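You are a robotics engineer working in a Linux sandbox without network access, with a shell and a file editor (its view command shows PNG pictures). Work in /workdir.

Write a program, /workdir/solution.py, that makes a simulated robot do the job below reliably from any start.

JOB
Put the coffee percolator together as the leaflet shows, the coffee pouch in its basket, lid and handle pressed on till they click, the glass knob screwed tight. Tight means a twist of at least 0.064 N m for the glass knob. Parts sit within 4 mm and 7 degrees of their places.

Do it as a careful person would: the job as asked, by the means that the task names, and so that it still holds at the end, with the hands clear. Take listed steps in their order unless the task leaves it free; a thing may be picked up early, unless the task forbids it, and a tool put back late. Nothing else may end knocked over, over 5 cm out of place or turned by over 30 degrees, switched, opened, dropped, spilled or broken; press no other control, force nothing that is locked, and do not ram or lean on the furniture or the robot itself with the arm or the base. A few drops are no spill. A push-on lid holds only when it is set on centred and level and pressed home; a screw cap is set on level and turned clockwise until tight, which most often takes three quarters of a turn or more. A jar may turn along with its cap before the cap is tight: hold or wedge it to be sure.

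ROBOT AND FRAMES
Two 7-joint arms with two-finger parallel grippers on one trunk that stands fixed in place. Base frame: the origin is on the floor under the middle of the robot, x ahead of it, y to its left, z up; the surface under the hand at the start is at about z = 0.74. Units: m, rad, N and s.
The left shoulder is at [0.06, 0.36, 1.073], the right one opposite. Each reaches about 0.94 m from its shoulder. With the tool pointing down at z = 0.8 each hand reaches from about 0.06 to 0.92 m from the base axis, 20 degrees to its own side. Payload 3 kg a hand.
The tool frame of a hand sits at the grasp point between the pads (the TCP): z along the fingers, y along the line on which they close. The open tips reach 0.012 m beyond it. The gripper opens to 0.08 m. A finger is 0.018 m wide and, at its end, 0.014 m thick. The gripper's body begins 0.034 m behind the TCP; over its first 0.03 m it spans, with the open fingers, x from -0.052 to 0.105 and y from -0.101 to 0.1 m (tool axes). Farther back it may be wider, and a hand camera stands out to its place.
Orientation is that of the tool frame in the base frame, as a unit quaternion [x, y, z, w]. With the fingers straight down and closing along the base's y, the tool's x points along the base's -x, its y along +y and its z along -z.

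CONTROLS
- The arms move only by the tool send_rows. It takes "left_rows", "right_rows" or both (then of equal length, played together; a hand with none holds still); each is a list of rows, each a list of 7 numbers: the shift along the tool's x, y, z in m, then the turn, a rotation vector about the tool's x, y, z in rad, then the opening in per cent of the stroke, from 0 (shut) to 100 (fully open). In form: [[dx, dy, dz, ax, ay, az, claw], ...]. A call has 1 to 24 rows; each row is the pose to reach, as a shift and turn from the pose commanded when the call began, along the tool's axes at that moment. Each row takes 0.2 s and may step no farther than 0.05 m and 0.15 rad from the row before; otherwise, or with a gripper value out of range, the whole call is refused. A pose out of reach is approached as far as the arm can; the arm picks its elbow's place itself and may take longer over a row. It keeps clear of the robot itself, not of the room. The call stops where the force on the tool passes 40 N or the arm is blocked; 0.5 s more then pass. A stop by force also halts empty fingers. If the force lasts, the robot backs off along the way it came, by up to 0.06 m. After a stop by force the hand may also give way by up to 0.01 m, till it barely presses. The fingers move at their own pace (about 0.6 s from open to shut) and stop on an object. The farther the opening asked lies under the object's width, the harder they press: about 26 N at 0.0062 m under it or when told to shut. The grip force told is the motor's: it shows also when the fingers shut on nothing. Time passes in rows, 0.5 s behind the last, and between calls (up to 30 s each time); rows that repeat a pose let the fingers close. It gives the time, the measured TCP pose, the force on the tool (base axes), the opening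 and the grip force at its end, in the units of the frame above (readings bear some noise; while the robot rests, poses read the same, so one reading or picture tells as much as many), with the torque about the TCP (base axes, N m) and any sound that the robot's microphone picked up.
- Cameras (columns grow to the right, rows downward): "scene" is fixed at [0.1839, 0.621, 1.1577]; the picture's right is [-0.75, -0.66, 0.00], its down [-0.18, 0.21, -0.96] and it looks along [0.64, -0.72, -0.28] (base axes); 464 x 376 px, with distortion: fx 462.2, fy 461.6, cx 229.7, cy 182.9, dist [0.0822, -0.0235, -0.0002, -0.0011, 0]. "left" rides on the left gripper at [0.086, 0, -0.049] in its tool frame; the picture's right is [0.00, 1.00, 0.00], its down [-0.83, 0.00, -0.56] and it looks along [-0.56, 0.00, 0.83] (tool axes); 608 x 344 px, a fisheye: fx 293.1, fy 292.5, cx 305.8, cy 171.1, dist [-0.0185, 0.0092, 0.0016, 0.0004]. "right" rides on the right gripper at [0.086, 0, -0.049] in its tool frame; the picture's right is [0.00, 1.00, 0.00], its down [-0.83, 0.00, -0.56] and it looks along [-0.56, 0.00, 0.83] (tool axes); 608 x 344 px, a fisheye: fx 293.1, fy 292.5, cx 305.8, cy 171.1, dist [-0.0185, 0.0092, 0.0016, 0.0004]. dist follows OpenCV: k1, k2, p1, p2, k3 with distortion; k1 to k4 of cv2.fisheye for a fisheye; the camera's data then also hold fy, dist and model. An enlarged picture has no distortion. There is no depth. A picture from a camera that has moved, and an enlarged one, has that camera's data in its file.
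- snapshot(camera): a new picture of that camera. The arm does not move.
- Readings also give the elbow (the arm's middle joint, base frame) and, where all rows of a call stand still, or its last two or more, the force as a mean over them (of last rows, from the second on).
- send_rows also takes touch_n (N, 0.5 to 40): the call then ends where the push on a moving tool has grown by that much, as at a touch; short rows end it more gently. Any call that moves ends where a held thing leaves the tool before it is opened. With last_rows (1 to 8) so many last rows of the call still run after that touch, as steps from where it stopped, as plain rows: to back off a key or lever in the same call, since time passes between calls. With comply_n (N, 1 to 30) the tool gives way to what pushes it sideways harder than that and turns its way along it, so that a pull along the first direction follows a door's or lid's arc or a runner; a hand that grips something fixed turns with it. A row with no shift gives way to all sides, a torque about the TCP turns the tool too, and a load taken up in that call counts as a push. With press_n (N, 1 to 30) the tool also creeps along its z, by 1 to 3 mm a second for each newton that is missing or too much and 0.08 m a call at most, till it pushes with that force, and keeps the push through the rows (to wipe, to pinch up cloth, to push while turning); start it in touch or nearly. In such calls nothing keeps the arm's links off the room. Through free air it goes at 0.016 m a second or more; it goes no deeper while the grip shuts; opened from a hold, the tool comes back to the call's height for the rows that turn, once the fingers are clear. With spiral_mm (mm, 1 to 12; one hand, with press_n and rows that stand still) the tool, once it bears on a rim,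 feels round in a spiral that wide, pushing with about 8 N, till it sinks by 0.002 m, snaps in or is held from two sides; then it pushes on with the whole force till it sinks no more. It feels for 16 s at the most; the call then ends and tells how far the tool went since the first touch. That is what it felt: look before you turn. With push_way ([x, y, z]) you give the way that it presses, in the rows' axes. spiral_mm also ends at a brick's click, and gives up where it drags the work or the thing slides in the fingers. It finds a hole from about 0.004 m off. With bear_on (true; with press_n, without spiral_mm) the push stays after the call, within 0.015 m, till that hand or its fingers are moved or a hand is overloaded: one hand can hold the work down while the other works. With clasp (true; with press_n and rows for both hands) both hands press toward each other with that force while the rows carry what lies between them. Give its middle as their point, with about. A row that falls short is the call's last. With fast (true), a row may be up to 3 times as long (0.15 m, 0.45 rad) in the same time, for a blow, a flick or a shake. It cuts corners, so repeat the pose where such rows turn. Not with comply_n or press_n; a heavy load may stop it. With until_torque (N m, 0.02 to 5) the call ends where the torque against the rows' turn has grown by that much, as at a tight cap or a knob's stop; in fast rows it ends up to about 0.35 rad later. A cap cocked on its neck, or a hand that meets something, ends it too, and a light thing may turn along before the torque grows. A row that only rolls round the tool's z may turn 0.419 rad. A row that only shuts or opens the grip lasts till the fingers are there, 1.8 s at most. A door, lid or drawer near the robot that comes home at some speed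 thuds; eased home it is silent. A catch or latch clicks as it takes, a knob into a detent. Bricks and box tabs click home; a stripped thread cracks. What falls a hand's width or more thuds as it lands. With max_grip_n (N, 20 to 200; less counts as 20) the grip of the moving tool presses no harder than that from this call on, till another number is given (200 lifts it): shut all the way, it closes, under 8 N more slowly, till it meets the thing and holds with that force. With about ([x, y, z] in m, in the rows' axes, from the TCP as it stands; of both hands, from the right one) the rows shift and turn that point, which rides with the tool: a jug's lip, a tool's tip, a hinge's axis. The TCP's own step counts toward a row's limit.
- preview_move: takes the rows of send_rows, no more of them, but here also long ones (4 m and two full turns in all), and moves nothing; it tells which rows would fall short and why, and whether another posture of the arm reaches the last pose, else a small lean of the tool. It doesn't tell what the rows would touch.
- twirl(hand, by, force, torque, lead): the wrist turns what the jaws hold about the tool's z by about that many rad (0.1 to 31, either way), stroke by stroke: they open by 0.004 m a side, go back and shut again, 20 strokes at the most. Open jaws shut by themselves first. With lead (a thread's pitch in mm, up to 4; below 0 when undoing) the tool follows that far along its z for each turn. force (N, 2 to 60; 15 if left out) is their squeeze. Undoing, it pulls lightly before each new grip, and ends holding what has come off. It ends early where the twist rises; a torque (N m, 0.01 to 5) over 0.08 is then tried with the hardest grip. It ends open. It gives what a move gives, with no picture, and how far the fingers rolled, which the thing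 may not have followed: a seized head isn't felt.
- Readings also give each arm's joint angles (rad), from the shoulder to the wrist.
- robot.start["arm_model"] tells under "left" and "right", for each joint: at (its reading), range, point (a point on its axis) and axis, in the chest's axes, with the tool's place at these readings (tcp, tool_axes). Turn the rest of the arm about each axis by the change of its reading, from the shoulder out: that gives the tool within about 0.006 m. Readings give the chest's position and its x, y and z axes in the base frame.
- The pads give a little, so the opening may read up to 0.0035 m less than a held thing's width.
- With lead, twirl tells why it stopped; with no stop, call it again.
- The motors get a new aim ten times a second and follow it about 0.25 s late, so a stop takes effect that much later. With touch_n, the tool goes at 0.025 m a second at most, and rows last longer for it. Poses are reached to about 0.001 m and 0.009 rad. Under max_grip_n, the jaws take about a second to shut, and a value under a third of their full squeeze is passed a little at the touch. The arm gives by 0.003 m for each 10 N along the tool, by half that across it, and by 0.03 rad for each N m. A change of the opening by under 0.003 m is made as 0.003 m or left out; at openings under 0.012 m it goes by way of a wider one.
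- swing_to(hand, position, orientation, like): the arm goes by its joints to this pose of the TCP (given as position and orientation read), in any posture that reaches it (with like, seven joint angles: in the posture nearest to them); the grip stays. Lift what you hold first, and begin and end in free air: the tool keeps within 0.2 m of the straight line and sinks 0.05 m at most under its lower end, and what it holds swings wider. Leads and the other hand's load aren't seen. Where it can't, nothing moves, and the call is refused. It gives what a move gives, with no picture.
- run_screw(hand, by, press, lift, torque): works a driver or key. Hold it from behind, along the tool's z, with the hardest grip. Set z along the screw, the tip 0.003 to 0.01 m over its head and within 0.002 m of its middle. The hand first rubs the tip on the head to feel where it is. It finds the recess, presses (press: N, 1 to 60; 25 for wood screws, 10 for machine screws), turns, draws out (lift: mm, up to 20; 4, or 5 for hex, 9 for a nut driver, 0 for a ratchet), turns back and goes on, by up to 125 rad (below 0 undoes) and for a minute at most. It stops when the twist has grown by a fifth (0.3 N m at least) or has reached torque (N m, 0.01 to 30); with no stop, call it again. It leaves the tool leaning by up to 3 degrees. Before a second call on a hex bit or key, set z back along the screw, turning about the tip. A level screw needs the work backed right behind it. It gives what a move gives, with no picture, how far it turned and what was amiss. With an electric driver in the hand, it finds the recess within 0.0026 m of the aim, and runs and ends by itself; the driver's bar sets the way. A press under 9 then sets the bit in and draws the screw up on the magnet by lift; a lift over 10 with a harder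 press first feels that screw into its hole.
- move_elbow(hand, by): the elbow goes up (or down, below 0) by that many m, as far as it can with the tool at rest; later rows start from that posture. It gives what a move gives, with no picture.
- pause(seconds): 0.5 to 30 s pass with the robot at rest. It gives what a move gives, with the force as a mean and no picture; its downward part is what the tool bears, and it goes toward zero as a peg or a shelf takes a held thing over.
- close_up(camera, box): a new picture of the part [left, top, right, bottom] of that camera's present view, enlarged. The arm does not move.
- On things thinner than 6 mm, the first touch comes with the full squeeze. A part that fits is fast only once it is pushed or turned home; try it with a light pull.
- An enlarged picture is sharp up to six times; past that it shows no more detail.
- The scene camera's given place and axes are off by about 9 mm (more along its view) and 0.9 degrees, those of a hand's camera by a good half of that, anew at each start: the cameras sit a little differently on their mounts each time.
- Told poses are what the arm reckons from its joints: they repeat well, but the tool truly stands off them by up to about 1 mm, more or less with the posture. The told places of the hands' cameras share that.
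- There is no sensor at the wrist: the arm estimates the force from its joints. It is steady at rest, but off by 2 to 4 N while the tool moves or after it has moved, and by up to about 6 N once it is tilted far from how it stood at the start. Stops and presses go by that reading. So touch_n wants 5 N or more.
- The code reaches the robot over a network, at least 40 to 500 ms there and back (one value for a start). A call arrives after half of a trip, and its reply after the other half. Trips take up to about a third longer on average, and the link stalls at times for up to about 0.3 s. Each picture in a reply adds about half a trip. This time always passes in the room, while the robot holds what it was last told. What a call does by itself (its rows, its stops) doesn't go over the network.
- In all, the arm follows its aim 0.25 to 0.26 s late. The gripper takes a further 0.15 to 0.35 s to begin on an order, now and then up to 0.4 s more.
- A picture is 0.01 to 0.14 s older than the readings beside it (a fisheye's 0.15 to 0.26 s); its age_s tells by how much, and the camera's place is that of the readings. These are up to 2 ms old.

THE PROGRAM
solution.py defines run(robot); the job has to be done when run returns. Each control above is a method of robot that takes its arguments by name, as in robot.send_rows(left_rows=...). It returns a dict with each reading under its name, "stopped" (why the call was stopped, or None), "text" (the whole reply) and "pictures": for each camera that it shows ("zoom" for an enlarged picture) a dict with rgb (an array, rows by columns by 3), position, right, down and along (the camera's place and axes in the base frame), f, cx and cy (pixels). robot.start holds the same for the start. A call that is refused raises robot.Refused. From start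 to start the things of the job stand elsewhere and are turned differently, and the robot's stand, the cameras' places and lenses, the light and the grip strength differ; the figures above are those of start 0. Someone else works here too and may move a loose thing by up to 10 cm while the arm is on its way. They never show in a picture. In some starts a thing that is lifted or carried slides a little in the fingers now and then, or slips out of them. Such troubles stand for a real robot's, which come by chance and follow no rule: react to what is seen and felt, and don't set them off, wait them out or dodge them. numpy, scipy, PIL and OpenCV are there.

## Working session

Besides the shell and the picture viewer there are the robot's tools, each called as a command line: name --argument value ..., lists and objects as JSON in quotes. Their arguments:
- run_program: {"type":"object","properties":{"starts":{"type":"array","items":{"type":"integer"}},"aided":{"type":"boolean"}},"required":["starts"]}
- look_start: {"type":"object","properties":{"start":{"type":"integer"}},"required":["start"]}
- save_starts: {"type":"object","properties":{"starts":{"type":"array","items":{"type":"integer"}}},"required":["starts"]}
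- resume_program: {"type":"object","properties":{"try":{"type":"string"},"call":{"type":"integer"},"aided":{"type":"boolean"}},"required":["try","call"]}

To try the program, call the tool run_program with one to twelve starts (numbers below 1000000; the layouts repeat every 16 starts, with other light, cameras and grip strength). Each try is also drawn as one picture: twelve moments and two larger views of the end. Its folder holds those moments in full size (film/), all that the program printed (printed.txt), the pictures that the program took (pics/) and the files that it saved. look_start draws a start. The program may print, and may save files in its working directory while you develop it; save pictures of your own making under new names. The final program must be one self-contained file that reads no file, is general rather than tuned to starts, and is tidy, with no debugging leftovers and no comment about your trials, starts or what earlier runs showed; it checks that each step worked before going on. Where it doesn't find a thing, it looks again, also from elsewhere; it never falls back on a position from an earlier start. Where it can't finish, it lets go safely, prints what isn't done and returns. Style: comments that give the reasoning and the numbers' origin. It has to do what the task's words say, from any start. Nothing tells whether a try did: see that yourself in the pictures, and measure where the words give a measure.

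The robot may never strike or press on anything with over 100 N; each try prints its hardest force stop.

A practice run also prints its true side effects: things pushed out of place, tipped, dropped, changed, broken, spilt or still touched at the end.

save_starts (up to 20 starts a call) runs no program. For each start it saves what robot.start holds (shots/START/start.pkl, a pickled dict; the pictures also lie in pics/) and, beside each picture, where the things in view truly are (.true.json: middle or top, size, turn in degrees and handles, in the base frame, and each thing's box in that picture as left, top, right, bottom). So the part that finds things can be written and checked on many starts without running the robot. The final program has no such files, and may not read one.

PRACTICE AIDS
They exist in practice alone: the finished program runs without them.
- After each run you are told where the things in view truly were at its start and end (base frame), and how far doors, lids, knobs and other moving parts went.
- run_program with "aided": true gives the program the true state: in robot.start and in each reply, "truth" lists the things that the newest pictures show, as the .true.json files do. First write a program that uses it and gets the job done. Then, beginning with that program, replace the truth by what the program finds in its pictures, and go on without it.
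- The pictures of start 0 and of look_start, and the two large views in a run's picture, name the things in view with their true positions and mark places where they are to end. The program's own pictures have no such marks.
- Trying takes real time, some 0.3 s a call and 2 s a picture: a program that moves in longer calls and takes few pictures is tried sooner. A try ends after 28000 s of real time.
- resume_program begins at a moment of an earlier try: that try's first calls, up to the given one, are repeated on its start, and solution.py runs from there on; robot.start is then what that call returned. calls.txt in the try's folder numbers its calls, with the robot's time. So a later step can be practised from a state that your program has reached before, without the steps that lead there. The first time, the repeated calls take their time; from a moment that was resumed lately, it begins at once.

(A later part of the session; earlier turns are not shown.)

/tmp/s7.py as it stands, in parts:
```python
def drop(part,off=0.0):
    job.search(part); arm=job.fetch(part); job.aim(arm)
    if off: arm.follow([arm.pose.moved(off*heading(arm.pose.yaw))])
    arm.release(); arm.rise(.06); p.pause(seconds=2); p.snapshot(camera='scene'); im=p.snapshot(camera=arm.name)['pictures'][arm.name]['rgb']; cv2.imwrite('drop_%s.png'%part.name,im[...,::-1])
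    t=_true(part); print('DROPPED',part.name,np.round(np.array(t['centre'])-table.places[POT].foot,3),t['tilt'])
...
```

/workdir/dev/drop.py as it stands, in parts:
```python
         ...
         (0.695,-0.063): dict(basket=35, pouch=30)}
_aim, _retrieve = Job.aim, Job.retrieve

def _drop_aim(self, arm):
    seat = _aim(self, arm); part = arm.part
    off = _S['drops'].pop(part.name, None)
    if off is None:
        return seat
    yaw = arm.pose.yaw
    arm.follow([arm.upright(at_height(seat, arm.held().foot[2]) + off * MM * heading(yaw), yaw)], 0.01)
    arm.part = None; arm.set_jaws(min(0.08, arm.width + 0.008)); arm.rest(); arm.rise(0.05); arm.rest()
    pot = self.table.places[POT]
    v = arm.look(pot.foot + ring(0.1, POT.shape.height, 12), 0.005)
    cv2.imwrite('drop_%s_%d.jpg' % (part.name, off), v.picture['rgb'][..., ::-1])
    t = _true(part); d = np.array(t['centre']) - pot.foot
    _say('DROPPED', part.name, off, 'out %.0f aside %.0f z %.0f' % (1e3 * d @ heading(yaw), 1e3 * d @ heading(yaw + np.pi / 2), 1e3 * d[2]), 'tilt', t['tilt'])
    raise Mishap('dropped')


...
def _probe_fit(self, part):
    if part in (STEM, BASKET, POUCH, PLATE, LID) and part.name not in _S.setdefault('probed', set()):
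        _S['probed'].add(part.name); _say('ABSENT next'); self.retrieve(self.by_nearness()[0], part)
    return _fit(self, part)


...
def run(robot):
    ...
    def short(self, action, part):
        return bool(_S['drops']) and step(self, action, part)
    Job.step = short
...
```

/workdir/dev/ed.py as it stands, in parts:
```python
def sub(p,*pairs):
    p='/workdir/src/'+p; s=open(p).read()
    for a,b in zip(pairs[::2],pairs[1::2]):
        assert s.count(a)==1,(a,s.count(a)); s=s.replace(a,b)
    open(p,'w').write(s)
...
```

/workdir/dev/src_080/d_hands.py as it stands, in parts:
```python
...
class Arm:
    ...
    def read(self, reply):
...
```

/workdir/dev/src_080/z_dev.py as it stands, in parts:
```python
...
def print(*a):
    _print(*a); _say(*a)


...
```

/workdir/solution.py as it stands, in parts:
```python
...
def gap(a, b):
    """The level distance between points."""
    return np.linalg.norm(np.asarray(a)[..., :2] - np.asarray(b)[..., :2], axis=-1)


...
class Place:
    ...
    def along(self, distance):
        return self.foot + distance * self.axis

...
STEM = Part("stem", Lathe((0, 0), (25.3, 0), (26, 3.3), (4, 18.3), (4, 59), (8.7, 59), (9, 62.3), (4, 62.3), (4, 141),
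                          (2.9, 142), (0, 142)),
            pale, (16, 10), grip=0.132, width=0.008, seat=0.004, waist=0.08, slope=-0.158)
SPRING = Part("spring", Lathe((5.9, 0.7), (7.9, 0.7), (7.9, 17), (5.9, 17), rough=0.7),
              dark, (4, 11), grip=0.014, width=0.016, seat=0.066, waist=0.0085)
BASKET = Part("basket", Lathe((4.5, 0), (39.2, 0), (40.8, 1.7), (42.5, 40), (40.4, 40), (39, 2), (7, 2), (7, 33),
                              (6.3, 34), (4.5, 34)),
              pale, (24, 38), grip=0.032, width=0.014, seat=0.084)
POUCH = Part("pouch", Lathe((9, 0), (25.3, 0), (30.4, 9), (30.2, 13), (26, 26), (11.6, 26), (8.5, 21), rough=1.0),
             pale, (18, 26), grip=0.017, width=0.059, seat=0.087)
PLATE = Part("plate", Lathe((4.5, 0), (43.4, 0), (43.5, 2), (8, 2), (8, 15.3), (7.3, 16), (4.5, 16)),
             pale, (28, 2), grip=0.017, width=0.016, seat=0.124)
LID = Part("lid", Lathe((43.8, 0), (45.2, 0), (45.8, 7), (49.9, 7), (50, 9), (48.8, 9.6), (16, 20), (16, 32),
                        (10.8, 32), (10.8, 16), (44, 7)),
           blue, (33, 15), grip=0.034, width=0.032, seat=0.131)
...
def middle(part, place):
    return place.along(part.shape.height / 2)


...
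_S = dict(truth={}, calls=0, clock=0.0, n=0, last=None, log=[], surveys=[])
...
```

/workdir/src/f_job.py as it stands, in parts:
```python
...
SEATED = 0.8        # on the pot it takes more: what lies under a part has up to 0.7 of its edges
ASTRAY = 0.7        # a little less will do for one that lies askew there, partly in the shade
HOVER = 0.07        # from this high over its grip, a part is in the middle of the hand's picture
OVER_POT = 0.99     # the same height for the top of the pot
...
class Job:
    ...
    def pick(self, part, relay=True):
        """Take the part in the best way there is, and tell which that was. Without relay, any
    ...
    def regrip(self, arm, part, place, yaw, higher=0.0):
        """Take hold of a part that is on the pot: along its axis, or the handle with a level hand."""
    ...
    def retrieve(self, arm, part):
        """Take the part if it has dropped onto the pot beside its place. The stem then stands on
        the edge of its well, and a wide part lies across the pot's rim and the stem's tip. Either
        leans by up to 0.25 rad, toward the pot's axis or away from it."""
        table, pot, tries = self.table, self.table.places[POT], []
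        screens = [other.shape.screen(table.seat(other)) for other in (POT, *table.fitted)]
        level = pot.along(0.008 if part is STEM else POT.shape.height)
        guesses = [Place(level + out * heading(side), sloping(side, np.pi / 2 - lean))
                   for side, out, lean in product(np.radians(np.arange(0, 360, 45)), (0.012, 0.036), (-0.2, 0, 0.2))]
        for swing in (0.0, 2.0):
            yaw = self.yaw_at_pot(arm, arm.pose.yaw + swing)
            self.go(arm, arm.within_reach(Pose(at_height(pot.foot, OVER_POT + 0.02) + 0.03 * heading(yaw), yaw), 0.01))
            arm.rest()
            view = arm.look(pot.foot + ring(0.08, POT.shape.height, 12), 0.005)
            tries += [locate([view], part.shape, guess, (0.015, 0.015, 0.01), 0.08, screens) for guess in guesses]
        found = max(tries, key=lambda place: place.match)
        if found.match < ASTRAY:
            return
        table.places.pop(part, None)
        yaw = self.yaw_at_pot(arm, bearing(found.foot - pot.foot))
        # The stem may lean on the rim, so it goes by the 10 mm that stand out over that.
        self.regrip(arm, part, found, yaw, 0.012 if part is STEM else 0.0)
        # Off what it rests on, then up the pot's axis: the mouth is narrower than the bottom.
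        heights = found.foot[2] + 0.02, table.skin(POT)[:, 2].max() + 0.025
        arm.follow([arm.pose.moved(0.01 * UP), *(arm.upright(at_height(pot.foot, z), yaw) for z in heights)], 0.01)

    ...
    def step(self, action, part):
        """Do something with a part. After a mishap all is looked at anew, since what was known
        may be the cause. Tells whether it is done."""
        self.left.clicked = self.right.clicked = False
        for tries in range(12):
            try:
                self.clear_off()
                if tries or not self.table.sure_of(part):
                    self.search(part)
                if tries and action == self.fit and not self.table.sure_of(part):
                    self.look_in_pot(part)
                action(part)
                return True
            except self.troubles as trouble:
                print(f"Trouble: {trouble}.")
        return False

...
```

run_program --starts '[348,350,351,352,353,354]' --aided true

```text
start 348: the program ran to its end; ended at 999 s after 460 calls; force stops 0; side effects: none; picture: runs/082_start348/film.png
truly, at the start (base frame, m): percolator pot middle [0.688, -0.04, 0.809], turned -155.0 degrees; pump stem middle [0.595, 0.155, 0.811], turned -50.0 degrees; basket spring middle [0.626, 0.231, 0.749], turned 160.0 degrees; coffee basket middle [0.758, 0.133, 0.76], turned 94.0 degrees; coffee pouch middle [0.635, 0.335, 0.753], turned -78.0 degrees; spreader plate middle [0.609, -0.261, 0.748], turned -60.0 degrees; percolator lid middle [0.742, -0.259, 0.756], turned 8.0 degrees; glass knob middle [0.828, -0.348, 0.756], turned -91.0 degrees; wooden handle middle [0.571, -0.377, 0.753], turned -91.0 degrees
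truly, at the end (base frame, m): percolator pot middle [0.682, -0.044, 0.809], turned -153.0 degrees; pump stem middle [0.681, -0.046, 0.815], turned -161.0 degrees; basket spring middle [0.681, -0.046, 0.815], turned -80.0 degrees; coffee basket middle [0.681, -0.046, 0.844], turned -174.0 degrees; coffee pouch middle [0.68, -0.046, 0.84], turned -6.0 degrees; spreader plate middle [0.609, -0.261, 0.748], turned -60.0 degrees; percolator lid middle [0.742, -0.259, 0.756], turned 8.0 degrees; glass knob middle [0.828, -0.348, 0.756], turned -91.0 degrees; wooden handle middle [0.571, -0.377, 0.753], turned -91.0 degrees; burner grate middle [0.735, 0.728, 0.965], turned 0.0 degrees; burner cap middle [0.734, 0.728, 0.954], turned 0.0 degrees
truly, parts that move: red gift box left inner wall turns from 90 (shut) to 0 (open) degrees: -0 at the start, -0 to -0 on the way, -0 at the end; red gift box left wall top turns from 90 (shut) to 0 (open) degrees: -0 at the start, -0 to -0 on the way, -0 at the end
Trouble: the stem is not in the fingers.
Trouble: dropped.
Trouble: dropped.
Not fitted: plate, lid, knob, handle.

start 350: the program ran to its end; ended at 1245 s after 534 calls; force stops 0; side effects: none; picture: runs/082_start350/film.png
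truly, at the start (base frame, m): percolator pot middle [0.765, -0.029, 0.809], turned -72.0 degrees; pump stem middle [0.606, -0.149, 0.811], turned -22.0 degrees; basket spring middle [0.845, 0.28, 0.749], turned 140.0 degrees; coffee basket middle [0.67, 0.211, 0.76], turned -153.0 degrees; coffee pouch middle [0.808, 0.178, 0.753], turned -161.0 degrees; spreader plate middle [0.707, -0.311, 0.748], turned 41.0 degrees; percolator lid middle [0.837, -0.339, 0.756], turned -90.0 degrees; glass knob middle [0.697, -0.46, 0.756], turned 6.0 degrees; wooden handle middle [0.796, -0.426, 0.753], turned -36.0 degrees
truly, at the end (base frame, m): percolator pot middle [0.645, 0.018, 0.809], turned -80.0 degrees; pump stem middle [0.645, 0.014, 0.815], turned -76.0 degrees; basket spring middle [0.645, 0.014, 0.815], turned -159.0 degrees; coffee basket middle [0.646, 0.015, 0.844], turned -109.0 degrees; coffee pouch middle [0.647, 0.015, 0.84], turned -102.0 degrees; spreader plate middle [0.73, -0.181, 0.748], turned 53.0 degrees; percolator lid middle [0.837, -0.339, 0.756], turned -90.0 degrees; glass knob middle [0.697, -0.46, 0.756], turned 6.0 degrees; wooden handle middle [0.796, -0.426, 0.753], turned -36.0 degrees; burner grate middle [0.735, 0.728, 0.965], turned 0.0 degrees; burner cap middle [0.734, 0.728, 0.954], turned 0.0 degrees
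truly, parts that move: red gift box left inner wall turns from 90 (shut) to 0 (open) degrees: -0 at the start, -0 to -0 on the way, -0 at the end; red gift box left wall top turns from 90 (shut) to 0 (open) degrees: -0 at the start, -0 to -0 on the way, -0 at the end
Trouble: dropped.
Trouble: dropped.
Trouble: the fingers shut on 0 mm, which isn't the plate.
Trouble: the plate is not in the fingers.
Trouble: the plate is not in the fingers.
Not fitted: plate, lid, knob, handle.

start 351: the program ran to its end; ended at 1145 s after 530 calls; force stops 0; side effects: none; picture: runs/082_start351/film.png
truly, at the start (base frame, m): percolator pot middle [0.658, -0.363, 0.809], turned 75.0 degrees; pump stem middle [0.792, 0.07, 0.811], turned -55.0 degrees; basket spring middle [0.719, -0.024, 0.749], turned 48.0 degrees; coffee basket middle [0.597, 0.127, 0.76], turned -150.0 degrees; coffee pouch middle [0.648, 0.255, 0.753], turned 82.0 degrees; spreader plate middle [0.823, -0.296, 0.748], turned -110.0 degrees; percolator lid middle [0.83, -0.447, 0.756], turned -37.0 degrees; glass knob middle [0.737, -0.117, 0.756], turned -11.0 degrees; wooden handle middle [0.855, -0.029, 0.753], turned -143.0 degrees
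truly, at the end (base frame, m): percolator pot middle [0.614, -0.151, 0.809], turned 79.0 degrees; pump stem middle [0.614, -0.149, 0.815], turned 12.0 degrees; basket spring middle [0.613, -0.15, 0.815], turned -159.0 degrees; coffee basket middle [0.614, -0.149, 0.844], turned -6.0 degrees; coffee pouch middle [0.613, -0.15, 0.84], turned 154.0 degrees; spreader plate middle [0.614, -0.15, 0.872], turned -154.0 degrees; percolator lid middle [0.615, -0.149, 0.887], turned -86.0 degrees; glass knob middle [0.737, -0.117, 0.756], turned -11.0 degrees; wooden handle middle [0.799, -0.178, 0.753], turned 55.0 degrees; burner grate middle [0.735, 0.678, 0.965], turned 0.0 degrees; burner cap middle [0.734, 0.678, 0.954], turned 0.0 degrees
truly, parts that move: red gift box left inner wall turns from 90 (shut) to 0 (open) degrees: -0 at the start, -0 to -0 on the way, -0 at the end; red gift box left wall top turns from 90 (shut) to 0 (open) degrees: -0 at the start, -0 to -0 on the way, -0 at the end; red gift box left back ear turns from 90 (shut) to 0 (open) degrees: 0 at the start, 0 to 0 on the way, 0 at the end
Trouble: dropped.
Trouble: the fingers shut on 0 mm, which isn't the plate.
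Trouble: dropped.
Not fitted: knob, handle.

start 352: the program ran to its end; ended at 1477 s after 655 calls; force stops 0; side effects: none; picture: runs/082_start352/film.png
truly, at the start (base frame, m): percolator pot middle [0.68, -0.021, 0.809], turned 46.0 degrees; pump stem middle [0.736, 0.21, 0.811], turned 137.0 degrees; basket spring middle [0.709, 0.136, 0.749], turned 103.0 degrees; coffee basket middle [0.864, 0.112, 0.76], turned -179.0 degrees; coffee pouch middle [0.848, 0.255, 0.753], turned 118.0 degrees; spreader plate middle [0.619, -0.358, 0.748], turned 165.0 degrees; percolator lid middle [0.758, -0.317, 0.756], turned -27.0 degrees; glass knob middle [0.704, -0.452, 0.756], turned 92.0 degrees; wooden handle middle [0.854, -0.064, 0.753], turned 90.0 degrees
truly, at the end (base frame, m): percolator pot middle [0.794, -0.165, 0.809], turned 28.0 degrees; pump stem middle [0.795, -0.165, 0.815], turned -162.0 degrees; basket spring middle [0.84, -0.165, 0.752], turned -86.0 degrees; coffee basket middle [0.676, 0.09, 0.76], turned 177.0 degrees; coffee pouch middle [0.675, 0.255, 0.753], turned 127.0 degrees; spreader plate middle [0.619, -0.358, 0.748], turned 165.0 degrees; percolator lid middle [0.758, -0.317, 0.756], turned -27.0 degrees; glass knob middle [0.704, -0.452, 0.756], turned 92.0 degrees; wooden handle middle [0.602, 0.025, 0.753], turned -86.0 degrees; burner grate middle [0.735, 0.728, 0.965], turned 0.0 degrees; burner cap middle [0.734, 0.728, 0.954], turned 0.0 degrees
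truly, parts that move: red gift box left inner wall turns from 90 (shut) to 0 (open) degrees: -0 at the start, -0 to -0 on the way, -0 at the end; red gift box left wall top turns from 90 (shut) to 0 (open) degrees: -0 at the start, -0 to -0 on the way, -0 at the end
Trouble: the fingers shut on 0 mm, which isn't the handle.
Trouble: dropped.
Trouble: the spring is not in the fingers.
Trouble: no hand gets at the spring.
Trouble: the spring doesn't keep still.
Not fitted: spring, basket, pouch, plate, lid, knob, handle.

start 353: the program ran to its end; ended at 1247 s after 469 calls; force stops 0; side effects: none; picture: runs/082_start353/film.png
truly, at the start (base frame, m): percolator pot middle [0.771, -0.012, 0.809], turned -47.0 degrees; pump stem middle [0.598, 0.026, 0.811], turned -23.0 degrees; basket spring middle [0.733, 0.147, 0.749], turned -54.0 degrees; coffee basket middle [0.619, 0.191, 0.76], turned 45.0 degrees; coffee pouch middle [0.847, 0.199, 0.753], turned 144.0 degrees; spreader plate middle [0.721, -0.269, 0.748], turned 118.0 degrees; percolator lid middle [0.902, -0.393, 0.756], turned 2.0 degrees; glass knob middle [0.736, -0.395, 0.756], turned 19.0 degrees; wooden handle middle [0.618, -0.224, 0.753], turned 80.0 degrees
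truly, at the end (base frame, m): percolator pot middle [0.702, -0.027, 0.809], turned -46.0 degrees; pump stem middle [0.703, -0.029, 0.815], turned 99.0 degrees; basket spring middle [0.702, -0.03, 0.815], turned 39.0 degrees; coffee basket middle [0.703, -0.029, 0.844], turned -162.0 degrees; coffee pouch middle [0.704, -0.027, 0.84], turned -136.0 degrees; spreader plate middle [0.721, -0.269, 0.748], turned 118.0 degrees; percolator lid middle [0.826, -0.389, 0.756], turned -28.0 degrees; glass knob middle [0.736, -0.395, 0.756], turned 19.0 degrees; wooden handle middle [0.618, -0.224, 0.753], turned 80.0 degrees; burner grate middle [0.735, 0.728, 0.965], turned 0.0 degrees; burner cap middle [0.734, 0.728, 0.954], turned 0.0 degrees
truly, parts that move: red gift box left inner wall turns from 90 (shut) to 0 (open) degrees: -0 at the start, -0 to -0 on the way, -0 at the end; red gift box left lid wing turns from 90 (shut) to 0 (open) degrees: 0 at the start, 0 to 0 on the way, 0 at the end; red gift box left wall top turns from 90 (shut) to 0 (open) degrees: -0 at the start, -0 to -0 on the way, -0 at the end; red gift box left back ear turns from 90 (shut) to 0 (open) degrees: 0 at the start, 0 to 0 on the way, 0 at the end
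Trouble: dropped.
Trouble: the stem is not in the fingers.
Trouble: dropped.
Not fitted: plate, lid, knob, handle.

start 354: the program ran to its end; ended at 1074 s after 497 calls; force stops 0; side effects: none; picture: runs/082_start354/film.png
truly, at the start (base frame, m): percolator pot middle [0.695, -0.063, 0.809], turned -7.0 degrees; pump stem middle [0.767, 0.091, 0.811], turned -100.0 degrees; basket spring middle [0.845, -0.007, 0.749], turned -70.0 degrees; coffee basket middle [0.691, 0.241, 0.76], turned -136.0 degrees; coffee pouch middle [0.606, 0.067, 0.753], turned -77.0 degrees; spreader plate middle [0.807, -0.446, 0.748], turned 122.0 degrees; percolator lid middle [0.812, -0.249, 0.756], turned 86.0 degrees; glass knob middle [0.712, -0.261, 0.756], turned 53.0 degrees; wooden handle middle [0.616, -0.388, 0.753], turned -23.0 degrees
truly, at the end (base frame, m): percolator pot middle [0.627, -0.105, 0.809], turned -10.0 degrees; pump stem middle [0.63, -0.106, 0.815], turned -29.0 degrees; basket spring middle [0.629, -0.107, 0.815], turned -43.0 degrees; coffee basket middle [0.63, -0.107, 0.844], turned -75.0 degrees; coffee pouch middle [0.631, -0.108, 0.84], turned 91.0 degrees; spreader plate middle [0.807, -0.446, 0.748], turned 122.0 degrees; percolator lid middle [0.812, -0.249, 0.756], turned 86.0 degrees; glass knob middle [0.712, -0.261, 0.756], turned 53.0 degrees; wooden handle middle [0.616, -0.388, 0.753], turned -23.0 degrees; burner grate middle [0.735, 0.728, 0.965], turned 0.0 degrees; burner cap middle [0.734, 0.728, 0.954], turned 0.0 degrees
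truly, parts that move: red gift box left inner wall turns from 90 (shut) to 0 (open) degrees: -0 at the start, -0 to -0 on the way, -0 at the end; red gift box left wall top turns from 90 (shut) to 0 (open) degrees: -0 at the start, -0 to -0 on the way, -0 at the end
Trouble: dropped.
Trouble: dropped.
Not fitted: plate, lid, knob, handle.
```

```bash
cd /workdir && for d in runs/082*; do echo == $d; grep -E "DROPPED|RETRIEVE|ABSENT|CONTACT" $d/dev.txt | awk '/ABSENT/{a=1;next} a{printf "%s:%s ",$4,$5;a=0;next}{print "\n" substr($0,1,175)}' | grep -v '^$'; done; echo; grep -n -B14 -A6 "spring is not in the fingers" runs/082_start352/dev.txt | cut -c1-170
```

```text
== runs/082_start348
stem:m0.45 
[165 336s] DROPPED stem 35 out -28 aside -2 z 81 tilt 0
[242 535s] RETRIEVE stem m0.88 foot [ 20. -17.  13.] lean 0 held True true(before) ([0.706, -0.059, 0.821], 0) err [0.8 0.  2.8]
basket:m0.68 pouch:m0.64 
[366 789s] DROPPED pouch 35 out 29 aside 1 z 149 tilt 21
[442 976s] RETRIEVE pouch m0.80 foot [  7.  31. 138.] lean 16 held True true(before) ([0.695, -0.011, 0.889], 21) err [-0.7 -2.8  2. ]
== runs/082_start350
stem:m0.47 
[149 300s] DROPPED stem 15 out 20 aside -12 z 81 tilt 0
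[227 515s] RETRIEVE stem m0.86 foot [-15. -17.  13.] lean 0 held True true(before) ([0.63, -0.001, 0.821], 0) err [ 2.2 -0.3  3. ]
basket:m0.52 
[311 686s] DROPPED basket 8 out 12 aside 2 z 164 tilt 10
[390 901s] RETRIEVE basket m0.89 foot [  2.   9. 145.] lean 10 held True true(before) ([0.648, 0.028, 0.904], 10) err [ 1.8 -0.6  0.9]
pouch:m0.63 plate:m0.77 
== runs/082_start351
stem:m0.50 basket:m0.50 pouch:m0.63 
[258 527s] DROPPED pouch 25 out 28 aside 0 z 155 tilt 10
[333 710s] RETRIEVE pouch m0.76 foot [ 11.  21. 146.] lean 12 held True true(before) ([0.627, -0.125, 0.895], 10) err [-0.4 -0.6  3.3]
plate:m0.73 lid:m0.54 
[438 928s] DROPPED lid 22 out 24 aside -0 z 154 tilt 0
[513 1118s] RETRIEVE lid m0.82 foot [ 13. -18. 138.] lean 0 held True true(before) ([0.628, -0.168, 0.894], 0) err [0.1 0.8 0.2]
== runs/082_start352
stem:m0.50 
[237 486s] DROPPED stem 20 out -1 aside 1 z 75 tilt 0
== runs/082_start353
stem:m0.53 
[162 368s] DROPPED stem 30 out 5 aside 1 z 78 tilt 7
[238 606s] RETRIEVE stem m0.80 foot [ 5. -1. 11.] lean 7 held False true(before) ([0.7, -0.028, 0.818], 7) err [ 1.3 -0.2  3.1]
basket:m0.49 pouch:m0.62 
[402 1071s] DROPPED pouch 8 out 1 aside -0 z 100 tilt 0
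== runs/082_start354
stem:m0.57 basket:m0.67 
[274 562s] DROPPED basket 35 out 45 aside 9 z 159 tilt 10
[350 758s] RETRIEVE basket m0.87 foot [ 12.  41. 140.] lean 10 held True true(before) ([0.641, -0.062, 0.899], 10) err [ 0.8 -1.   0.5]
pouch:m0.59 
[403 860s] DROPPED pouch 30 out 33 aside 0 z 154 tilt 10
[479 1050s] RETRIEVE pouch m0.84 foot [-17.  23. 144.] lean 11 held True true(before) ([0.611, -0.08, 0.894], 10) err [ 0.1 -2.9  2.9]

115-[309 661s]   see best spring m0.95 at [0.7096 0.1356 0.74  ] moved [-0.9 -0.9  0. ] lean 0.0 err [ 0.6 -0.4 -0.5] tilt 0
116-[310 662s]   settled in 1 [ 0.14 -0.6  -0.2 ] [-2.8  4.2 -5.9]
117-[311 665s]   send l {'touch_n': 8} [0.7096 0.1352 0.754 ] F [0.8, 0.3, -0.2] w 0.0304 
118-[312 666s]   send l {'max_grip_n': 200} [0.7095 0.1352 0.754 ] F [0.7, 0.3, -0.2] w 0.0144 
119-[312 666s] picked spring left tilt0 roll0 yaw-4 cost3.1 hold [ 0.   0.5 14. ]
120-[315 672s]   see measure_load spring m0.93 at [ 0.6438 -0.0597  0.9126] moved [ 0.2 -2.5  0. ] lean 0.0 err [ 0.8 -1.7  0.1] tilt 0 TRUE-vs-grip(tool) [1.  0.2 0.1]
121-[315 672s]   see measure_load spring m0.94 at [ 0.645  -0.0554  0.9096] moved [1.5 1.7 0. ] lean 0.0 err [ 2.   2.5 -2.9] tilt 0 TRUE-vs-grip(tool) [1.  0.2 0.1]
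122-[315 672s]   see measure_load spring m0.93 at [ 0.6464 -0.0519  0.9066] moved [2.9 5.3 0. ] lean 0.0 err [ 3.5  6.1 -5.9] tilt 0 TRUE-vs-grip(tool) [1.  0.2 0.1]
123-[315 672s]   see measure_load spring m0.62 at [ 0.6464 -0.0532  0.9036] moved [2.9 4.  0. ] lean 0.0 err [ 3.4  4.8 -8.9] tilt 0 TRUE-vs-grip(tool) [1.  0.2 0.1]
124-[315 672s]   see measure_load spring m0.61 at [ 0.642  -0.0617  0.9006] moved [-1.5 -4.5  0. ] lean 0.0 err [ -1.   -3.7 -11.9] tilt 0 TRUE-vs-grip(tool) [1.  0.2 0.1
125-[315 672s]   see measure_load spring m0.62 at [ 0.6444 -0.0612  0.8976] moved [ 0.8 -4.1 -0. ] lean 0.0 err [  1.4  -3.2 -14.9] tilt 0 TRUE-vs-grip(tool) [1.  0.2 0.1
126-[316 672s]   see find_pot pot m0.89 at [ 0.6301 -0.0897  0.7401] moved [ 1.1 -1.   0.1] lean 0.0 err [ 0.5 -1.   0.1] tilt 0
127-[317 672s]   see aim stem m0.99 at [ 0.6291 -0.0906  0.7441] moved [-0.9 -0.9  0. ] lean 0.0 err [ 0.1 -0.6  0.1] tilt 0
128-[318 675s]   send l {} [ 0.6309 -0.0864  0.9262] F [1.3, 1.9, -1.1] w 0.0 heard: thud stopped in row 4 (left hand): the held thing left the tool; 
129:[318 675s] Trouble: the spring is not in the fingers.
130-[323 686s]   swing left [0.194, -0.482, -0.349, 2.559, -0.187, 1.045, -0.023] 
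131-[332 704s]   swing left [-0.059, -0.457, -0.112, 2.562, -0.061, 1.031, -0.122] 
132-[338 715s]   pot yaw 38 39.0
133-[338 715s] survey 4 WRONG spring true [0.673, -0.082, 0.752] front 0.531 yaw 38 pot 1.05 (0.631,-0.091) lid 1.46 (0.758,-0.317) bas 1.03 (0.646,0.105) pou 0.82 (0.675
134-[340 724s]   swing right [-0.363, -0.459, 0.175, 2.56, 0.094, 1.037, -0.251] 
135-[348 739s]   swing left [-0.08, -0.45, -0.091, 2.555, -0.049, 1.044, -0.134] 
```

```bash
cd /workdir && grep -A1 -h ABSENT runs/082*/dev.txt | grep -E "RETRIEVE (plate|basket)" | cut -c1-75; python3 - <<'E'
import glob,re,collections
C=collections.Counter(); n=0; seen=set()
for f in sorted(glob.glob('runs/*/dev.txt')):
    L=open(f).read().split('\n')
    if not L[0].startswith('[') or int(re.match(r'\[(\d+)',L[0]).group(1))>12: continue
    n+=1; pick=None; phase=None
    for l in L:
        m=re.match(r'\[(\d+) (\d+)s\] picked (\w+)',l)
        if m: pick=(int(m.group(1)),int(m.group(2)),m.group(3)); phase='carry'
        if 'see measure_load' in l: phase='after aim'
        m=re.match(r'\[(\d+) (\d+)s\] Trouble: the (\w+) is not in the fingers',l)
        if m and pick:
            C[phase]+=1
            if phase!='carry': print(f[5:-8],m.group(3),phase,int(m.group(2))-pick[1],'s')
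print(n,C)
E
```

```text
[307 653s] RETRIEVE basket m0.68 foot [ -8.  -2. 122.] lean 0 held False tr
[291 640s] RETRIEVE basket m0.52 foot [  6.  -6. 121.] lean 2 held False tr
[192 382s] RETRIEVE basket m0.50 foot [ -8.   1. 121.] lean 1 held False tr
[339 896s] RETRIEVE basket m0.49 foot [ -9.  -2. 123.] lean 4 held False tr
[252 517s] RETRIEVE basket m0.67 foot [ -7.   0. 121.] lean 1 held False tr
060_start306 handle after aim 34 s
077_start327 handle after aim 39 s
081_start355 stem after aim 13 s
082_start352 spring after aim 9 s
082_start353 stem after aim 257 s
96 Counter({'carry': 27, 'after aim': 5})
```

```bash
cd /workdir && grep -h -B5 "RETRIEVE plate" runs/082*/dev.txt | cut -c1-150; sed -n '/RETRIEVE stem m0.80/,+1p' runs/082_start353/dev.txt | cut -c1-100; grep -B7 "RETRIEVE stem m0.80" runs/082_start353/dev.txt | cut -c1-190;  grep -A8 "RETRIEVE.*held True" runs/082*/dev.txt | grep -E "lowered" | cut -c1-170
```

```text
[457 1049s] ABSENT next
[459 1057s]   swing right [-0.115, -0.452, -0.058, 2.562, -0.031, 1.031, -0.154] 
[471 1106s]   settled in 1 [ 0.   -0.31  0.  ] [-2.   0.8 -1.6]
[472 1109s]   send l {'touch_n': 8} [0.6497 0.013  0.9039] F [0.6, 0.8, -0.2] w 0.0319 
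[473 1111s]   send l {'max_grip_n': 200} [0.6497 0.013  0.904 ] F [0.8, 0.5, -0.1] w 0.0 
[473 1111s] RETRIEVE plate m0.77 foot [  3.  -3. 147.] lean 1 held False true(before) ([0.707, -0.311, 0.748], 0) err [-57.4 323.8 147.2]
--
[350 730s]   swing right [-0.176, -0.452, -0.002, 2.559, -0.005, 1.031, -0.176] 
[350 730s] ABSENT next
[361 772s]   settled in 1 [-0.03 -0.31  0.45] [ 3.1 -0.7 -1.5]
[362 775s]   send r {'touch_n': 8} [ 0.6165 -0.1513  0.904 ] F [-0.2, 0.7, 1.3] w 0.0319 
[363 776s]   send r {'max_grip_n': 200} [ 0.6165 -0.1513  0.9041] F [-0.2, 0.7, 1.4] w 0.0 
[363 776s] RETRIEVE plate m0.73 foot [  2.  -3. 147.] lean 1 held False true(before) ([0.823, -0.296, 0.748], 0) err [-206.4  144.1  147.2]
[238 606s] RETRIEVE stem m0.80 foot [ 5. -1. 11.] lean 7 held False true(before) ([0.7, -0.028, 0.81
[238 606s] Trouble: the stem is not in the fingers.
[224 562s]   see find_pot pot m0.85 at [ 0.7044 -0.0296  0.7401] moved [ 0.1 -0.5  0.1] lean 0.0 err [ 1.  -1.2  0.1] tilt 0
[225 562s]   see is_seated stem m0.46 at [ 0.7078 -0.0331  0.7633] moved [ 3.4 -3.5 19.2] lean 4.4 err [ 2.3 -4.5 16.1] tilt 7
[225 562s] seated stem False {'centre': [0.7, -0.028, 0.818], 'tilt': 7, 'foot_top_z': [0.743, 0.892]}
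[235 597s]   settled in 1 [ 0.52  0.05 -0.3 ] [-0.7  1.  -7.5]
[236 600s]   send r {'touch_n': 8} [ 0.6925 -0.0253  0.8939] F [0.4, -0.3, 1.9] w 0.0243 
[237 602s]   send r {'max_grip_n': 200} [ 0.6924 -0.0254  0.8936] F [0.4, -0.2, 1.8] w 0.0067 
[238 606s]   send r {} [ 0.7043 -0.0299  1.0475] F [0.3, 1.3, -1.5] w 0.0 heard: thud stopped in row 18 (right hand): the held thing left the tool
[238 606s] RETRIEVE stem m0.80 foot [ 5. -1. 11.] lean 7 held False true(before) ([0.7, -0.028, 0.818], 7) err [ 1.3 -0.2  3.1]
runs/082_start348/dev.txt-[256 556s] lowered: left 0.5 (entry 134.0 end -1.0) xy off [ 0.07 -0.34] hold [ -0.4  -1.3 146.2] [ 0.002  0.01  -1.   ]
runs/082_start348/dev.txt-[450 984s] lowered: left 46.7 (entry 59.0 end 47.0) xy off [-0.02  0.05] hold [-2.3  0.8 17.5] [-0.005  0.002 -1.   ]
runs/082_start350/dev.txt-[241 538s] lowered: left 2.0 (entry 134.0 end -1.0) xy off [ 1.35 -0.24] hold [  1.9  -0.7 144.9] [-0.001  0.006 -1.   ]
runs/082_start350/dev.txt-[398 914s] lowered: left 0.7 (entry 62.0 end -1.0) xy off [ 0.86 -0.2 ] hold [ 0.2 -0.4 31.9] [ 0.005 -0.    -1.   ]
runs/082_start351/dev.txt-[341 718s] lowered: left 45.6 (entry 59.0 end 45.8) xy off [ 0.33 -0.73] hold [ 2.   0.5 18.7] [-0.001  0.005 -1.   ]
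runs/082_start351/dev.txt-[520 1128s] lowered: left 1.4 (entry 7.0 end -2.0) xy off [ 0.05 -0.11] hold [ 0.8  0.3 33.7] [ 0.019 -0.    -1.   ]
runs/082_start354/dev.txt-[364 774s] lowered: left 0.6 (entry 62.0 end -1.0) xy off [ 0.2  -0.29] hold [ 0.1 -0.2 31.3] [-0.001 -0.005 -1.   ]
runs/082_start354/dev.txt-[487 1058s] lowered: left 47.1 (entry 59.0 end 46.4) xy off [-0.76  0.38] hold [ 1.2  4.5 18.1] [-0.  0. -1.]
```

```bash
cd /workdir && python3 - <<'E'
import sys; sys.path.insert(0,'dev')
from ed import sub, between
sub('f_job.py',
'''ASTRAY = 0.7        # a little less will do for one that lies askew there, partly in the shade
''','',
'''        if found.match < ASTRAY:
            return
''','''        # The pot's rim and the stem's tip have up to 0.8 of the plate's edges, and 0.7 of another part's.
        if found.match < (0.82 if part is PLATE else 0.74):
            return
''',
'''        # The stem may lean on the rim, so it goes by the 10 mm that stand out over that.
        self.regrip(arm, part, found, yaw, 0.012 if part is STEM else 0.0)
''','''        # The pads fit into the mouth up to 24 mm off its middle. Farther out they stay over the rim.
        cramped = part is STEM and gap(found.along(STEM.shape.height), pot.foot) > 0.024
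        self.regrip(arm, part, found, yaw, 0.009 if cramped else 0.0)
''')
s=open('dev/drop.py').read()
i=s.index('_PLAN = '); j=s.index('_aim, _retrieve')
s=s[:i]+'''_PLAN = {(0.688,-0.04):  dict(stem=[35, 32], plate=[8]),
         (0.741,-0.049): dict(stem=[28, 22], plate=[30]),
         (0.789,-0.115): dict(stem=[30, 18], plate=[15], lid=[8]),
         (0.771,-0.012): dict(stem=[30, 34, 26]),
         (0.671,0.03): dict(stem=[33, 12], lid=[12])}
'''+s[j:]
s=s.replace("""    off = _S['drops'].pop(part.name, None)
    if off is None:
        return seat
""","""    if part.name not in _S['drops']:
        return seat
    off = _S['drops'][part.name].pop(0)
    if not _S['drops'][part.name]:
        del _S['drops'][part.name]
""")
s=s.replace("if part in (STEM, BASKET, POUCH, PLATE, LID) and part.name","if part in (BASKET, PLATE) and part.name")
s=s.replace("        return bool(_S['drops']) and step(self, action, part)","""        if part is SPRING:
            _S['drops'].pop('stem', None)
        return bool(_S['drops']) and step(self, action, part)""")
open('dev/drop.py','w').write(s)
E
./build.sh && python3 dev/lint.py | tail -2; ./build.sh dev && sed -i 's/for tries in range(12):/for tries in range(6):/' solution.py && cat dev/drop.py >> solution.py && python3 -m py_compile solution.py && echo ok
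```

```text
1915 solution.py
brown {'warmth'}
long []
2088 solution.py
ok
```

run_program --starts '[348,349,353,357,358]' --aided true

```text
start 348: the program ran to its end; ended at 1109 s after 506 calls; force stops 0; side effects: none; picture: runs/083_start348/film.png
truly, at the start (base frame, m): percolator pot middle [0.688, -0.04, 0.809], turned -155.0 degrees; pump stem middle [0.595, 0.155, 0.811], turned -50.0 degrees; basket spring middle [0.626, 0.231, 0.749], turned 160.0 degrees; coffee basket middle [0.758, 0.133, 0.76], turned 94.0 degrees; coffee pouch middle [0.635, 0.335, 0.753], turned -78.0 degrees; spreader plate middle [0.609, -0.261, 0.748], turned -60.0 degrees; percolator lid middle [0.742, -0.259, 0.756], turned 8.0 degrees; glass knob middle [0.828, -0.348, 0.756], turned -91.0 degrees; wooden handle middle [0.571, -0.377, 0.753], turned -91.0 degrees
truly, at the end (base frame, m): percolator pot middle [0.688, -0.04, 0.809], turned -155.0 degrees; pump stem middle [0.686, -0.04, 0.815], turned -71.0 degrees; basket spring middle [0.686, -0.04, 0.815], turned -115.0 degrees; coffee basket middle [0.686, -0.04, 0.844], turned -175.0 degrees; coffee pouch middle [0.687, -0.039, 0.84], turned -2.0 degrees; spreader plate middle [0.686, -0.04, 0.872], turned 153.0 degrees; percolator lid middle [0.742, -0.259, 0.756], turned 8.0 degrees; glass knob middle [0.828, -0.348, 0.756], turned -91.0 degrees; wooden handle middle [0.571, -0.377, 0.753], turned -91.0 degrees; burner grate middle [0.735, 0.728, 0.965], turned 0.0 degrees; burner cap middle [0.734, 0.728, 0.954], turned 0.0 degrees
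truly, parts that move: red gift box left inner wall turns from 90 (shut) to 0 (open) degrees: -0 at the start, -0 to -0 on the way, -0 at the end; red gift box left wall top turns from 90 (shut) to 0 (open) degrees: -0 at the start, -0 to -0 on the way, -0 at the end
Trouble: dropped.
Trouble: dropped.
Trouble: dropped.
Not fitted: lid, knob, handle.

start 349: the program ran to its end; ended at 1149 s after 456 calls; force stops 0; side effects: none; picture: runs/083_start349/film.png
truly, at the start (base frame, m): percolator pot middle [0.741, -0.049, 0.809], turned 119.0 degrees; pump stem middle [0.751, 0.122, 0.811], turned 140.0 degrees; basket spring middle [0.629, 0.168, 0.749], turned -16.0 degrees; coffee basket middle [0.687, 0.298, 0.76], turned -138.0 degrees; coffee pouch middle [0.872, 0.16, 0.753], turned -165.0 degrees; spreader plate middle [0.642, -0.35, 0.748], turned 174.0 degrees; percolator lid middle [0.797, -0.258, 0.756], turned 176.0 degrees; glass knob middle [0.582, -0.098, 0.756], turned -134.0 degrees; wooden handle middle [0.752, -0.383, 0.753], turned -6.0 degrees
truly, at the end (base frame, m): percolator pot middle [0.706, -0.016, 0.809], turned 122.0 degrees; pump stem middle [0.704, -0.015, 0.815], turned -108.0 degrees; basket spring middle [0.704, -0.015, 0.815], turned -177.0 degrees; coffee basket middle [0.704, -0.015, 0.844], turned -57.0 degrees; coffee pouch middle [0.705, -0.016, 0.84], turned -106.0 degrees; spreader plate middle [0.704, -0.015, 0.872], turned 96.0 degrees; percolator lid middle [0.797, -0.258, 0.756], turned 176.0 degrees; glass knob middle [0.582, -0.098, 0.756], turned -134.0 degrees; wooden handle middle [0.752, -0.383, 0.753], turned -6.0 degrees; burner grate middle [0.735, 0.728, 0.965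], turned 0.0 degrees
truly, parts that move: red gift box left inner wall turns from 90 (shut) to 0 (open) degrees: -0 at the start, -0 to -0 on the way, -0 at the end; red gift box left wall top turns from 90 (shut) to 0 (open) degrees: -0 at the start, -0 to -0 on the way, -0 at the end
Trouble: dropped.
Trouble: the fingers shut on 6 mm, which isn't the basket.
Trouble: dropped.
Not fitted: lid, knob, handle.

start 353: the program ran to its end; ended at 1097 s after 401 calls; force stops 0; side effects: none; picture: runs/083_start353/film.png
truly, at the start (base frame, m): percolator pot middle [0.771, -0.012, 0.809], turned -47.0 degrees; pump stem middle [0.598, 0.026, 0.811], turned -23.0 degrees; basket spring middle [0.733, 0.147, 0.749], turned -54.0 degrees; coffee basket middle [0.619, 0.191, 0.76], turned 45.0 degrees; coffee pouch middle [0.847, 0.199, 0.753], turned 144.0 degrees; spreader plate middle [0.721, -0.269, 0.748], turned 118.0 degrees; percolator lid middle [0.902, -0.393, 0.756], turned 2.0 degrees; glass knob middle [0.736, -0.395, 0.756], turned 19.0 degrees; wooden handle middle [0.618, -0.224, 0.753], turned 80.0 degrees
truly, at the end (base frame, m): percolator pot middle [0.704, -0.028, 0.809], turned -47.0 degrees; pump stem middle [0.706, -0.03, 0.815], turned 102.0 degrees; basket spring middle [0.733, 0.147, 0.749], turned -54.0 degrees; coffee basket middle [0.619, 0.191, 0.76], turned 45.0 degrees; coffee pouch middle [0.811, 0.194, 0.753], turned 143.0 degrees; spreader plate middle [0.721, -0.269, 0.748], turned 118.0 degrees; percolator lid middle [0.826, -0.389, 0.756], turned -28.0 degrees; glass knob middle [0.736, -0.395, 0.756], turned 19.0 degrees; wooden handle middle [0.618, -0.224, 0.753], turned 80.0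 degrees; burner grate middle [0.735, 0.728, 0.965], turned 0.0 degrees; burner cap middle [0.734, 0.728, 0.954], turned 0.0 degrees
truly, parts that move: red gift box left inner wall turns from 90 (shut) to 0 (open) degrees: -0 at the start, -0 to -0 on the way, -0 at the end; red gift box left lid wing turns from 90 (shut) to 0 (open) degrees: 0 at the start, 0 to 0 on the way, 0 at the end; red gift box left wall top turns from 90 (shut) to 0 (open) degrees: -0 at the start, -0 to -0 on the way, -0 at the end; red gift box left back ear turns from 90 (shut) to 0 (open) degrees: 0 at the start, 0 to 0 on the way, 0 at the end
Trouble: dropped.
Trouble: dropped.
Trouble: dropped.
Not fitted: spring, basket, pouch, plate, lid, knob, handle.

start 357: the program ran to its end; ended at 1070 s after 493 calls; force stops 0; side effects: none; picture: runs/083_start357/film.png
truly, at the start (base frame, m): percolator pot middle [0.789, -0.115, 0.809], turned -93.0 degrees; pump stem middle [0.63, -0.112, 0.811], turned -76.0 degrees; basket spring middle [0.8, 0.018, 0.749], turned 2.0 degrees; coffee basket middle [0.681, 0.313, 0.76], turned -149.0 degrees; coffee pouch middle [0.751, 0.169, 0.753], turned -146.0 degrees; spreader plate middle [0.671, -0.335, 0.748], turned 2.0 degrees; percolator lid middle [0.797, -0.354, 0.756], turned -89.0 degrees; glass knob middle [0.69, -0.471, 0.756], turned 88.0 degrees; wooden handle middle [0.634, -0.219, 0.753], turned -49.0 degrees
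truly, at the end (base frame, m): percolator pot middle [0.632, 0.062, 0.809], turned -91.0 degrees; pump stem middle [0.632, 0.059, 0.815], turned -124.0 degrees; basket spring middle [0.632, 0.06, 0.815], turned -28.0 degrees; coffee basket middle [0.632, 0.059, 0.844], turned -68.0 degrees; coffee pouch middle [0.634, 0.06, 0.84], turned 16.0 degrees; spreader plate middle [0.632, 0.059, 0.872], turned -69.0 degrees; percolator lid middle [0.632, 0.06, 0.887], turned 54.0 degrees; glass knob middle [0.69, -0.471, 0.756], turned 88.0 degrees; wooden handle middle [0.634, -0.219, 0.753], turned -49.0 degrees; burner grate middle [0.735, 0.728, 0.965], turned 0.0 degrees
truly, parts that move: red gift box left inner wall turns from 90 (shut) to 0 (open) degrees: -0 at the start, -0 to -0 on the way, -0 at the end; red gift box left wall top turns from 90 (shut) to 0 (open) degrees: -0 at the start, -0 to -0 on the way, -0 at the end
Trouble: dropped.
Trouble: dropped.
Not fitted: knob, handle.

start 358: the program ran to its end; ended at 1727 s after 686 calls; force stops 0; side effects: none; picture: runs/083_start358/film.png
truly, at the start (base frame, m): percolator pot middle [0.671, 0.03, 0.809], turned 85.0 degrees; pump stem middle [0.792, -0.066, 0.811], turned -2.0 degrees; basket spring middle [0.775, 0.097, 0.749], turned 19.0 degrees; coffee basket middle [0.646, 0.275, 0.76], turned 10.0 degrees; coffee pouch middle [0.762, 0.289, 0.753], turned 131.0 degrees; spreader plate middle [0.669, -0.404, 0.748], turned -159.0 degrees; percolator lid middle [0.743, -0.27, 0.756], turned -96.0 degrees; glass knob middle [0.699, -0.148, 0.756], turned -117.0 degrees; wooden handle middle [0.863, -0.189, 0.753], turned -135.0 degrees
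truly, at the end (base frame, m): percolator pot middle [0.671, 0.031, 0.809], turned 84.0 degrees; pump stem middle [0.671, 0.033, 0.815], turned 158.0 degrees; basket spring middle [0.671, 0.034, 0.815], turned -152.0 degrees; coffee basket middle [0.671, 0.034, 0.844], turned 97.0 degrees; coffee pouch middle [0.673, 0.035, 0.84], turned -144.0 degrees; spreader plate middle [0.672, 0.034, 0.872], turned 130.0 degrees; percolator lid middle [0.671, 0.033, 0.887], turned 29.0 degrees; glass knob middle [0.699, -0.148, 0.756], turned -117.0 degrees; wooden handle middle [0.808, -0.371, 0.753], turned -156.0 degrees; burner grate middle [0.735, 0.728, 0.965], turned 0.0 degrees; burner cap middle [0.734, 0.728, 0.954], turned 0.0 degrees
truly, parts that move: red gift box left inner wall turns from 90 (shut) to 0 (open) degrees: -0 at the start, -0 to -0 on the way, -0 at the end; red gift box left wall top turns from 90 (shut) to 0 (open) degrees: -0 at the start, -0 to -0 on the way, -0 at the end; red gift box left outer wall turns from 90 (shut) to 0 (open) degrees: -0 at the start, -0 to -0 on the way, -0 at the end; red gift box left front ear turns from 90 (shut) to 0 (open) degrees: -0 at the start, -0 to -0 on the way, -0 at the end; red gift box left back ear turns from 90 (shut) to 0 (open) degrees: 0 at the start, 0 to 0 on the way, 0 at the end
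Trouble: dropped.
Trouble: no hand gets at the stem.
Trouble: no hand gets at the stem.
Trouble: dropped.
Trouble: dropped.
Not fitted: knob, handle.
```

```bash
cd /workdir && for d in runs/083*; do echo == $d; grep -E "DROPPED|RETRIEVE|CONTACT" $d/dev.txt | sed 's/true(before) (\[[^]]*\], /true tilt (/' | cut -c1-130; done
```

```text
== runs/083_start348
[123 245s] DROPPED stem 35 out -1 aside 1 z 79 tilt 16
[200 457s] RETRIEVE stem m0.83 foot [ 13. -14.  13.] lean 16 held True true tilt (16) err [ 1.9 -0.2  2.7]
[211 473s] DROPPED stem 32 out 2 aside -1 z 75 tilt 0
[313 712s] RETRIEVE basket m0.69 foot [ -8.  -2. 122.] lean 1 held False true tilt (0) err [ -79.3 -174.1  122.4]
[387 855s] RETRIEVE plate m0.80 foot [  0.  -1. 119.] lean 3 held False true tilt (0) err [ 77.7 220.6 118.8]
[407 896s] DROPPED plate 8 out 10 aside -1 z 153 tilt 10
[482 1076s] RETRIEVE plate m0.97 foot [ -3.  -6. 146.] lean 10 held True true tilt (10) err [ 0.8 -1.   1.3]
== runs/083_start349
[137 316s] DROPPED stem 28 out -0 aside 1 z 75 tilt 0
[245 639s] RETRIEVE basket m0.74 foot [ -9.   0. 123.] lean 2 held False true tilt (0) err [   9.9 -312.7  122.9]
[335 844s] RETRIEVE plate m0.75 foot [  1.  -4. 148.] lean 1 held False true tilt (0) err [ 63.8 331.1 147.9]
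[355 889s] DROPPED plate 30 out 30 aside -0 z 149 tilt 10
[432 1109s] RETRIEVE plate m0.94 foot [  6. -29. 142.] lean 10 held True true tilt (10) err [-0.2 -1.3  1.1]
== runs/083_start353
[160 355s] DROPPED stem 30 out -23 aside -11 z 81 tilt 0
[236 605s] RETRIEVE stem m0.91 foot [26. -5. 12.] lean 0 held True true tilt (0) err [ 0.7 -1.7  2.5]
[246 618s] DROPPED stem 34 out -1 aside 0 z 79 tilt 12
[323 867s] RETRIEVE stem m0.83 foot [14. -5. 13.] lean 12 held True true tilt (12) err [1.3 0.1 3.2]
[334 887s] DROPPED stem 26 out 0 aside -0 z 75 tilt 0
== runs/083_start357
[182 373s] RETRIEVE basket m0.61 foot [  7.  -5. 123.] lean 0 held False true tilt (0) err [ -41.4 -257.5  123. ]
[251 519s] RETRIEVE plate m0.78 foot [  4.  -2. 148.] lean 1 held False true tilt (0) err [-35.3 394.  147.9]
[273 571s] DROPPED plate 15 out 17 aside -1 z 152 tilt 10
[351 767s] RETRIEVE plate m0.88 foot [  6. -15. 146.] lean 10 held True true tilt (10) err [2.1 0.8 1.4]
[391 825s] DROPPED lid 8 out 4 aside -0 z 151 tilt 10
[468 1022s] RETRIEVE lid m0.82 foot [  2.  -4. 136.] lean 10 held True true tilt (10) err [1.8 1.4 0.4]
== runs/083_start358
[132 280s] DROPPED stem 33 out -1 aside -1 z 79 tilt 16
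[204 489s] RETRIEVE stem m0.70 foot [-10. -18.  14.] lean 15 held False true tilt (16) err [ 0.9 -0.1  3.8]
[276 696s] RETRIEVE stem m0.70 foot [-10. -18.  14.] lean 15 held False true tilt (16) err [ 0.9 -0.2  3.7]
[354 925s] RETRIEVE stem m0.75 foot [-11. -18.  14.] lean 15 held True true tilt (16) err [ 0.9 -0.1  3.7]
[365 942s] DROPPED stem 12 out -0 aside 1 z 75 tilt 0
[471 1221s] RETRIEVE basket m0.62 foot [  6.  -5. 121.] lean 1 held False true tilt (0) err [  31.  -246.5  120.8]
[537 1368s] RETRIEVE plate m0.68 foot [  3.  -2. 147.] lean 1 held False true tilt (0) err [  5.2 435.2 146.6]
[584 1467s] DROPPED lid 12 out 6 aside -1 z 152 tilt 14
[661 1679s] RETRIEVE lid m0.78 foot [  1.  -6. 137.] lean 14 held True true tilt (14) err [0.9 0.3 0.5]
```

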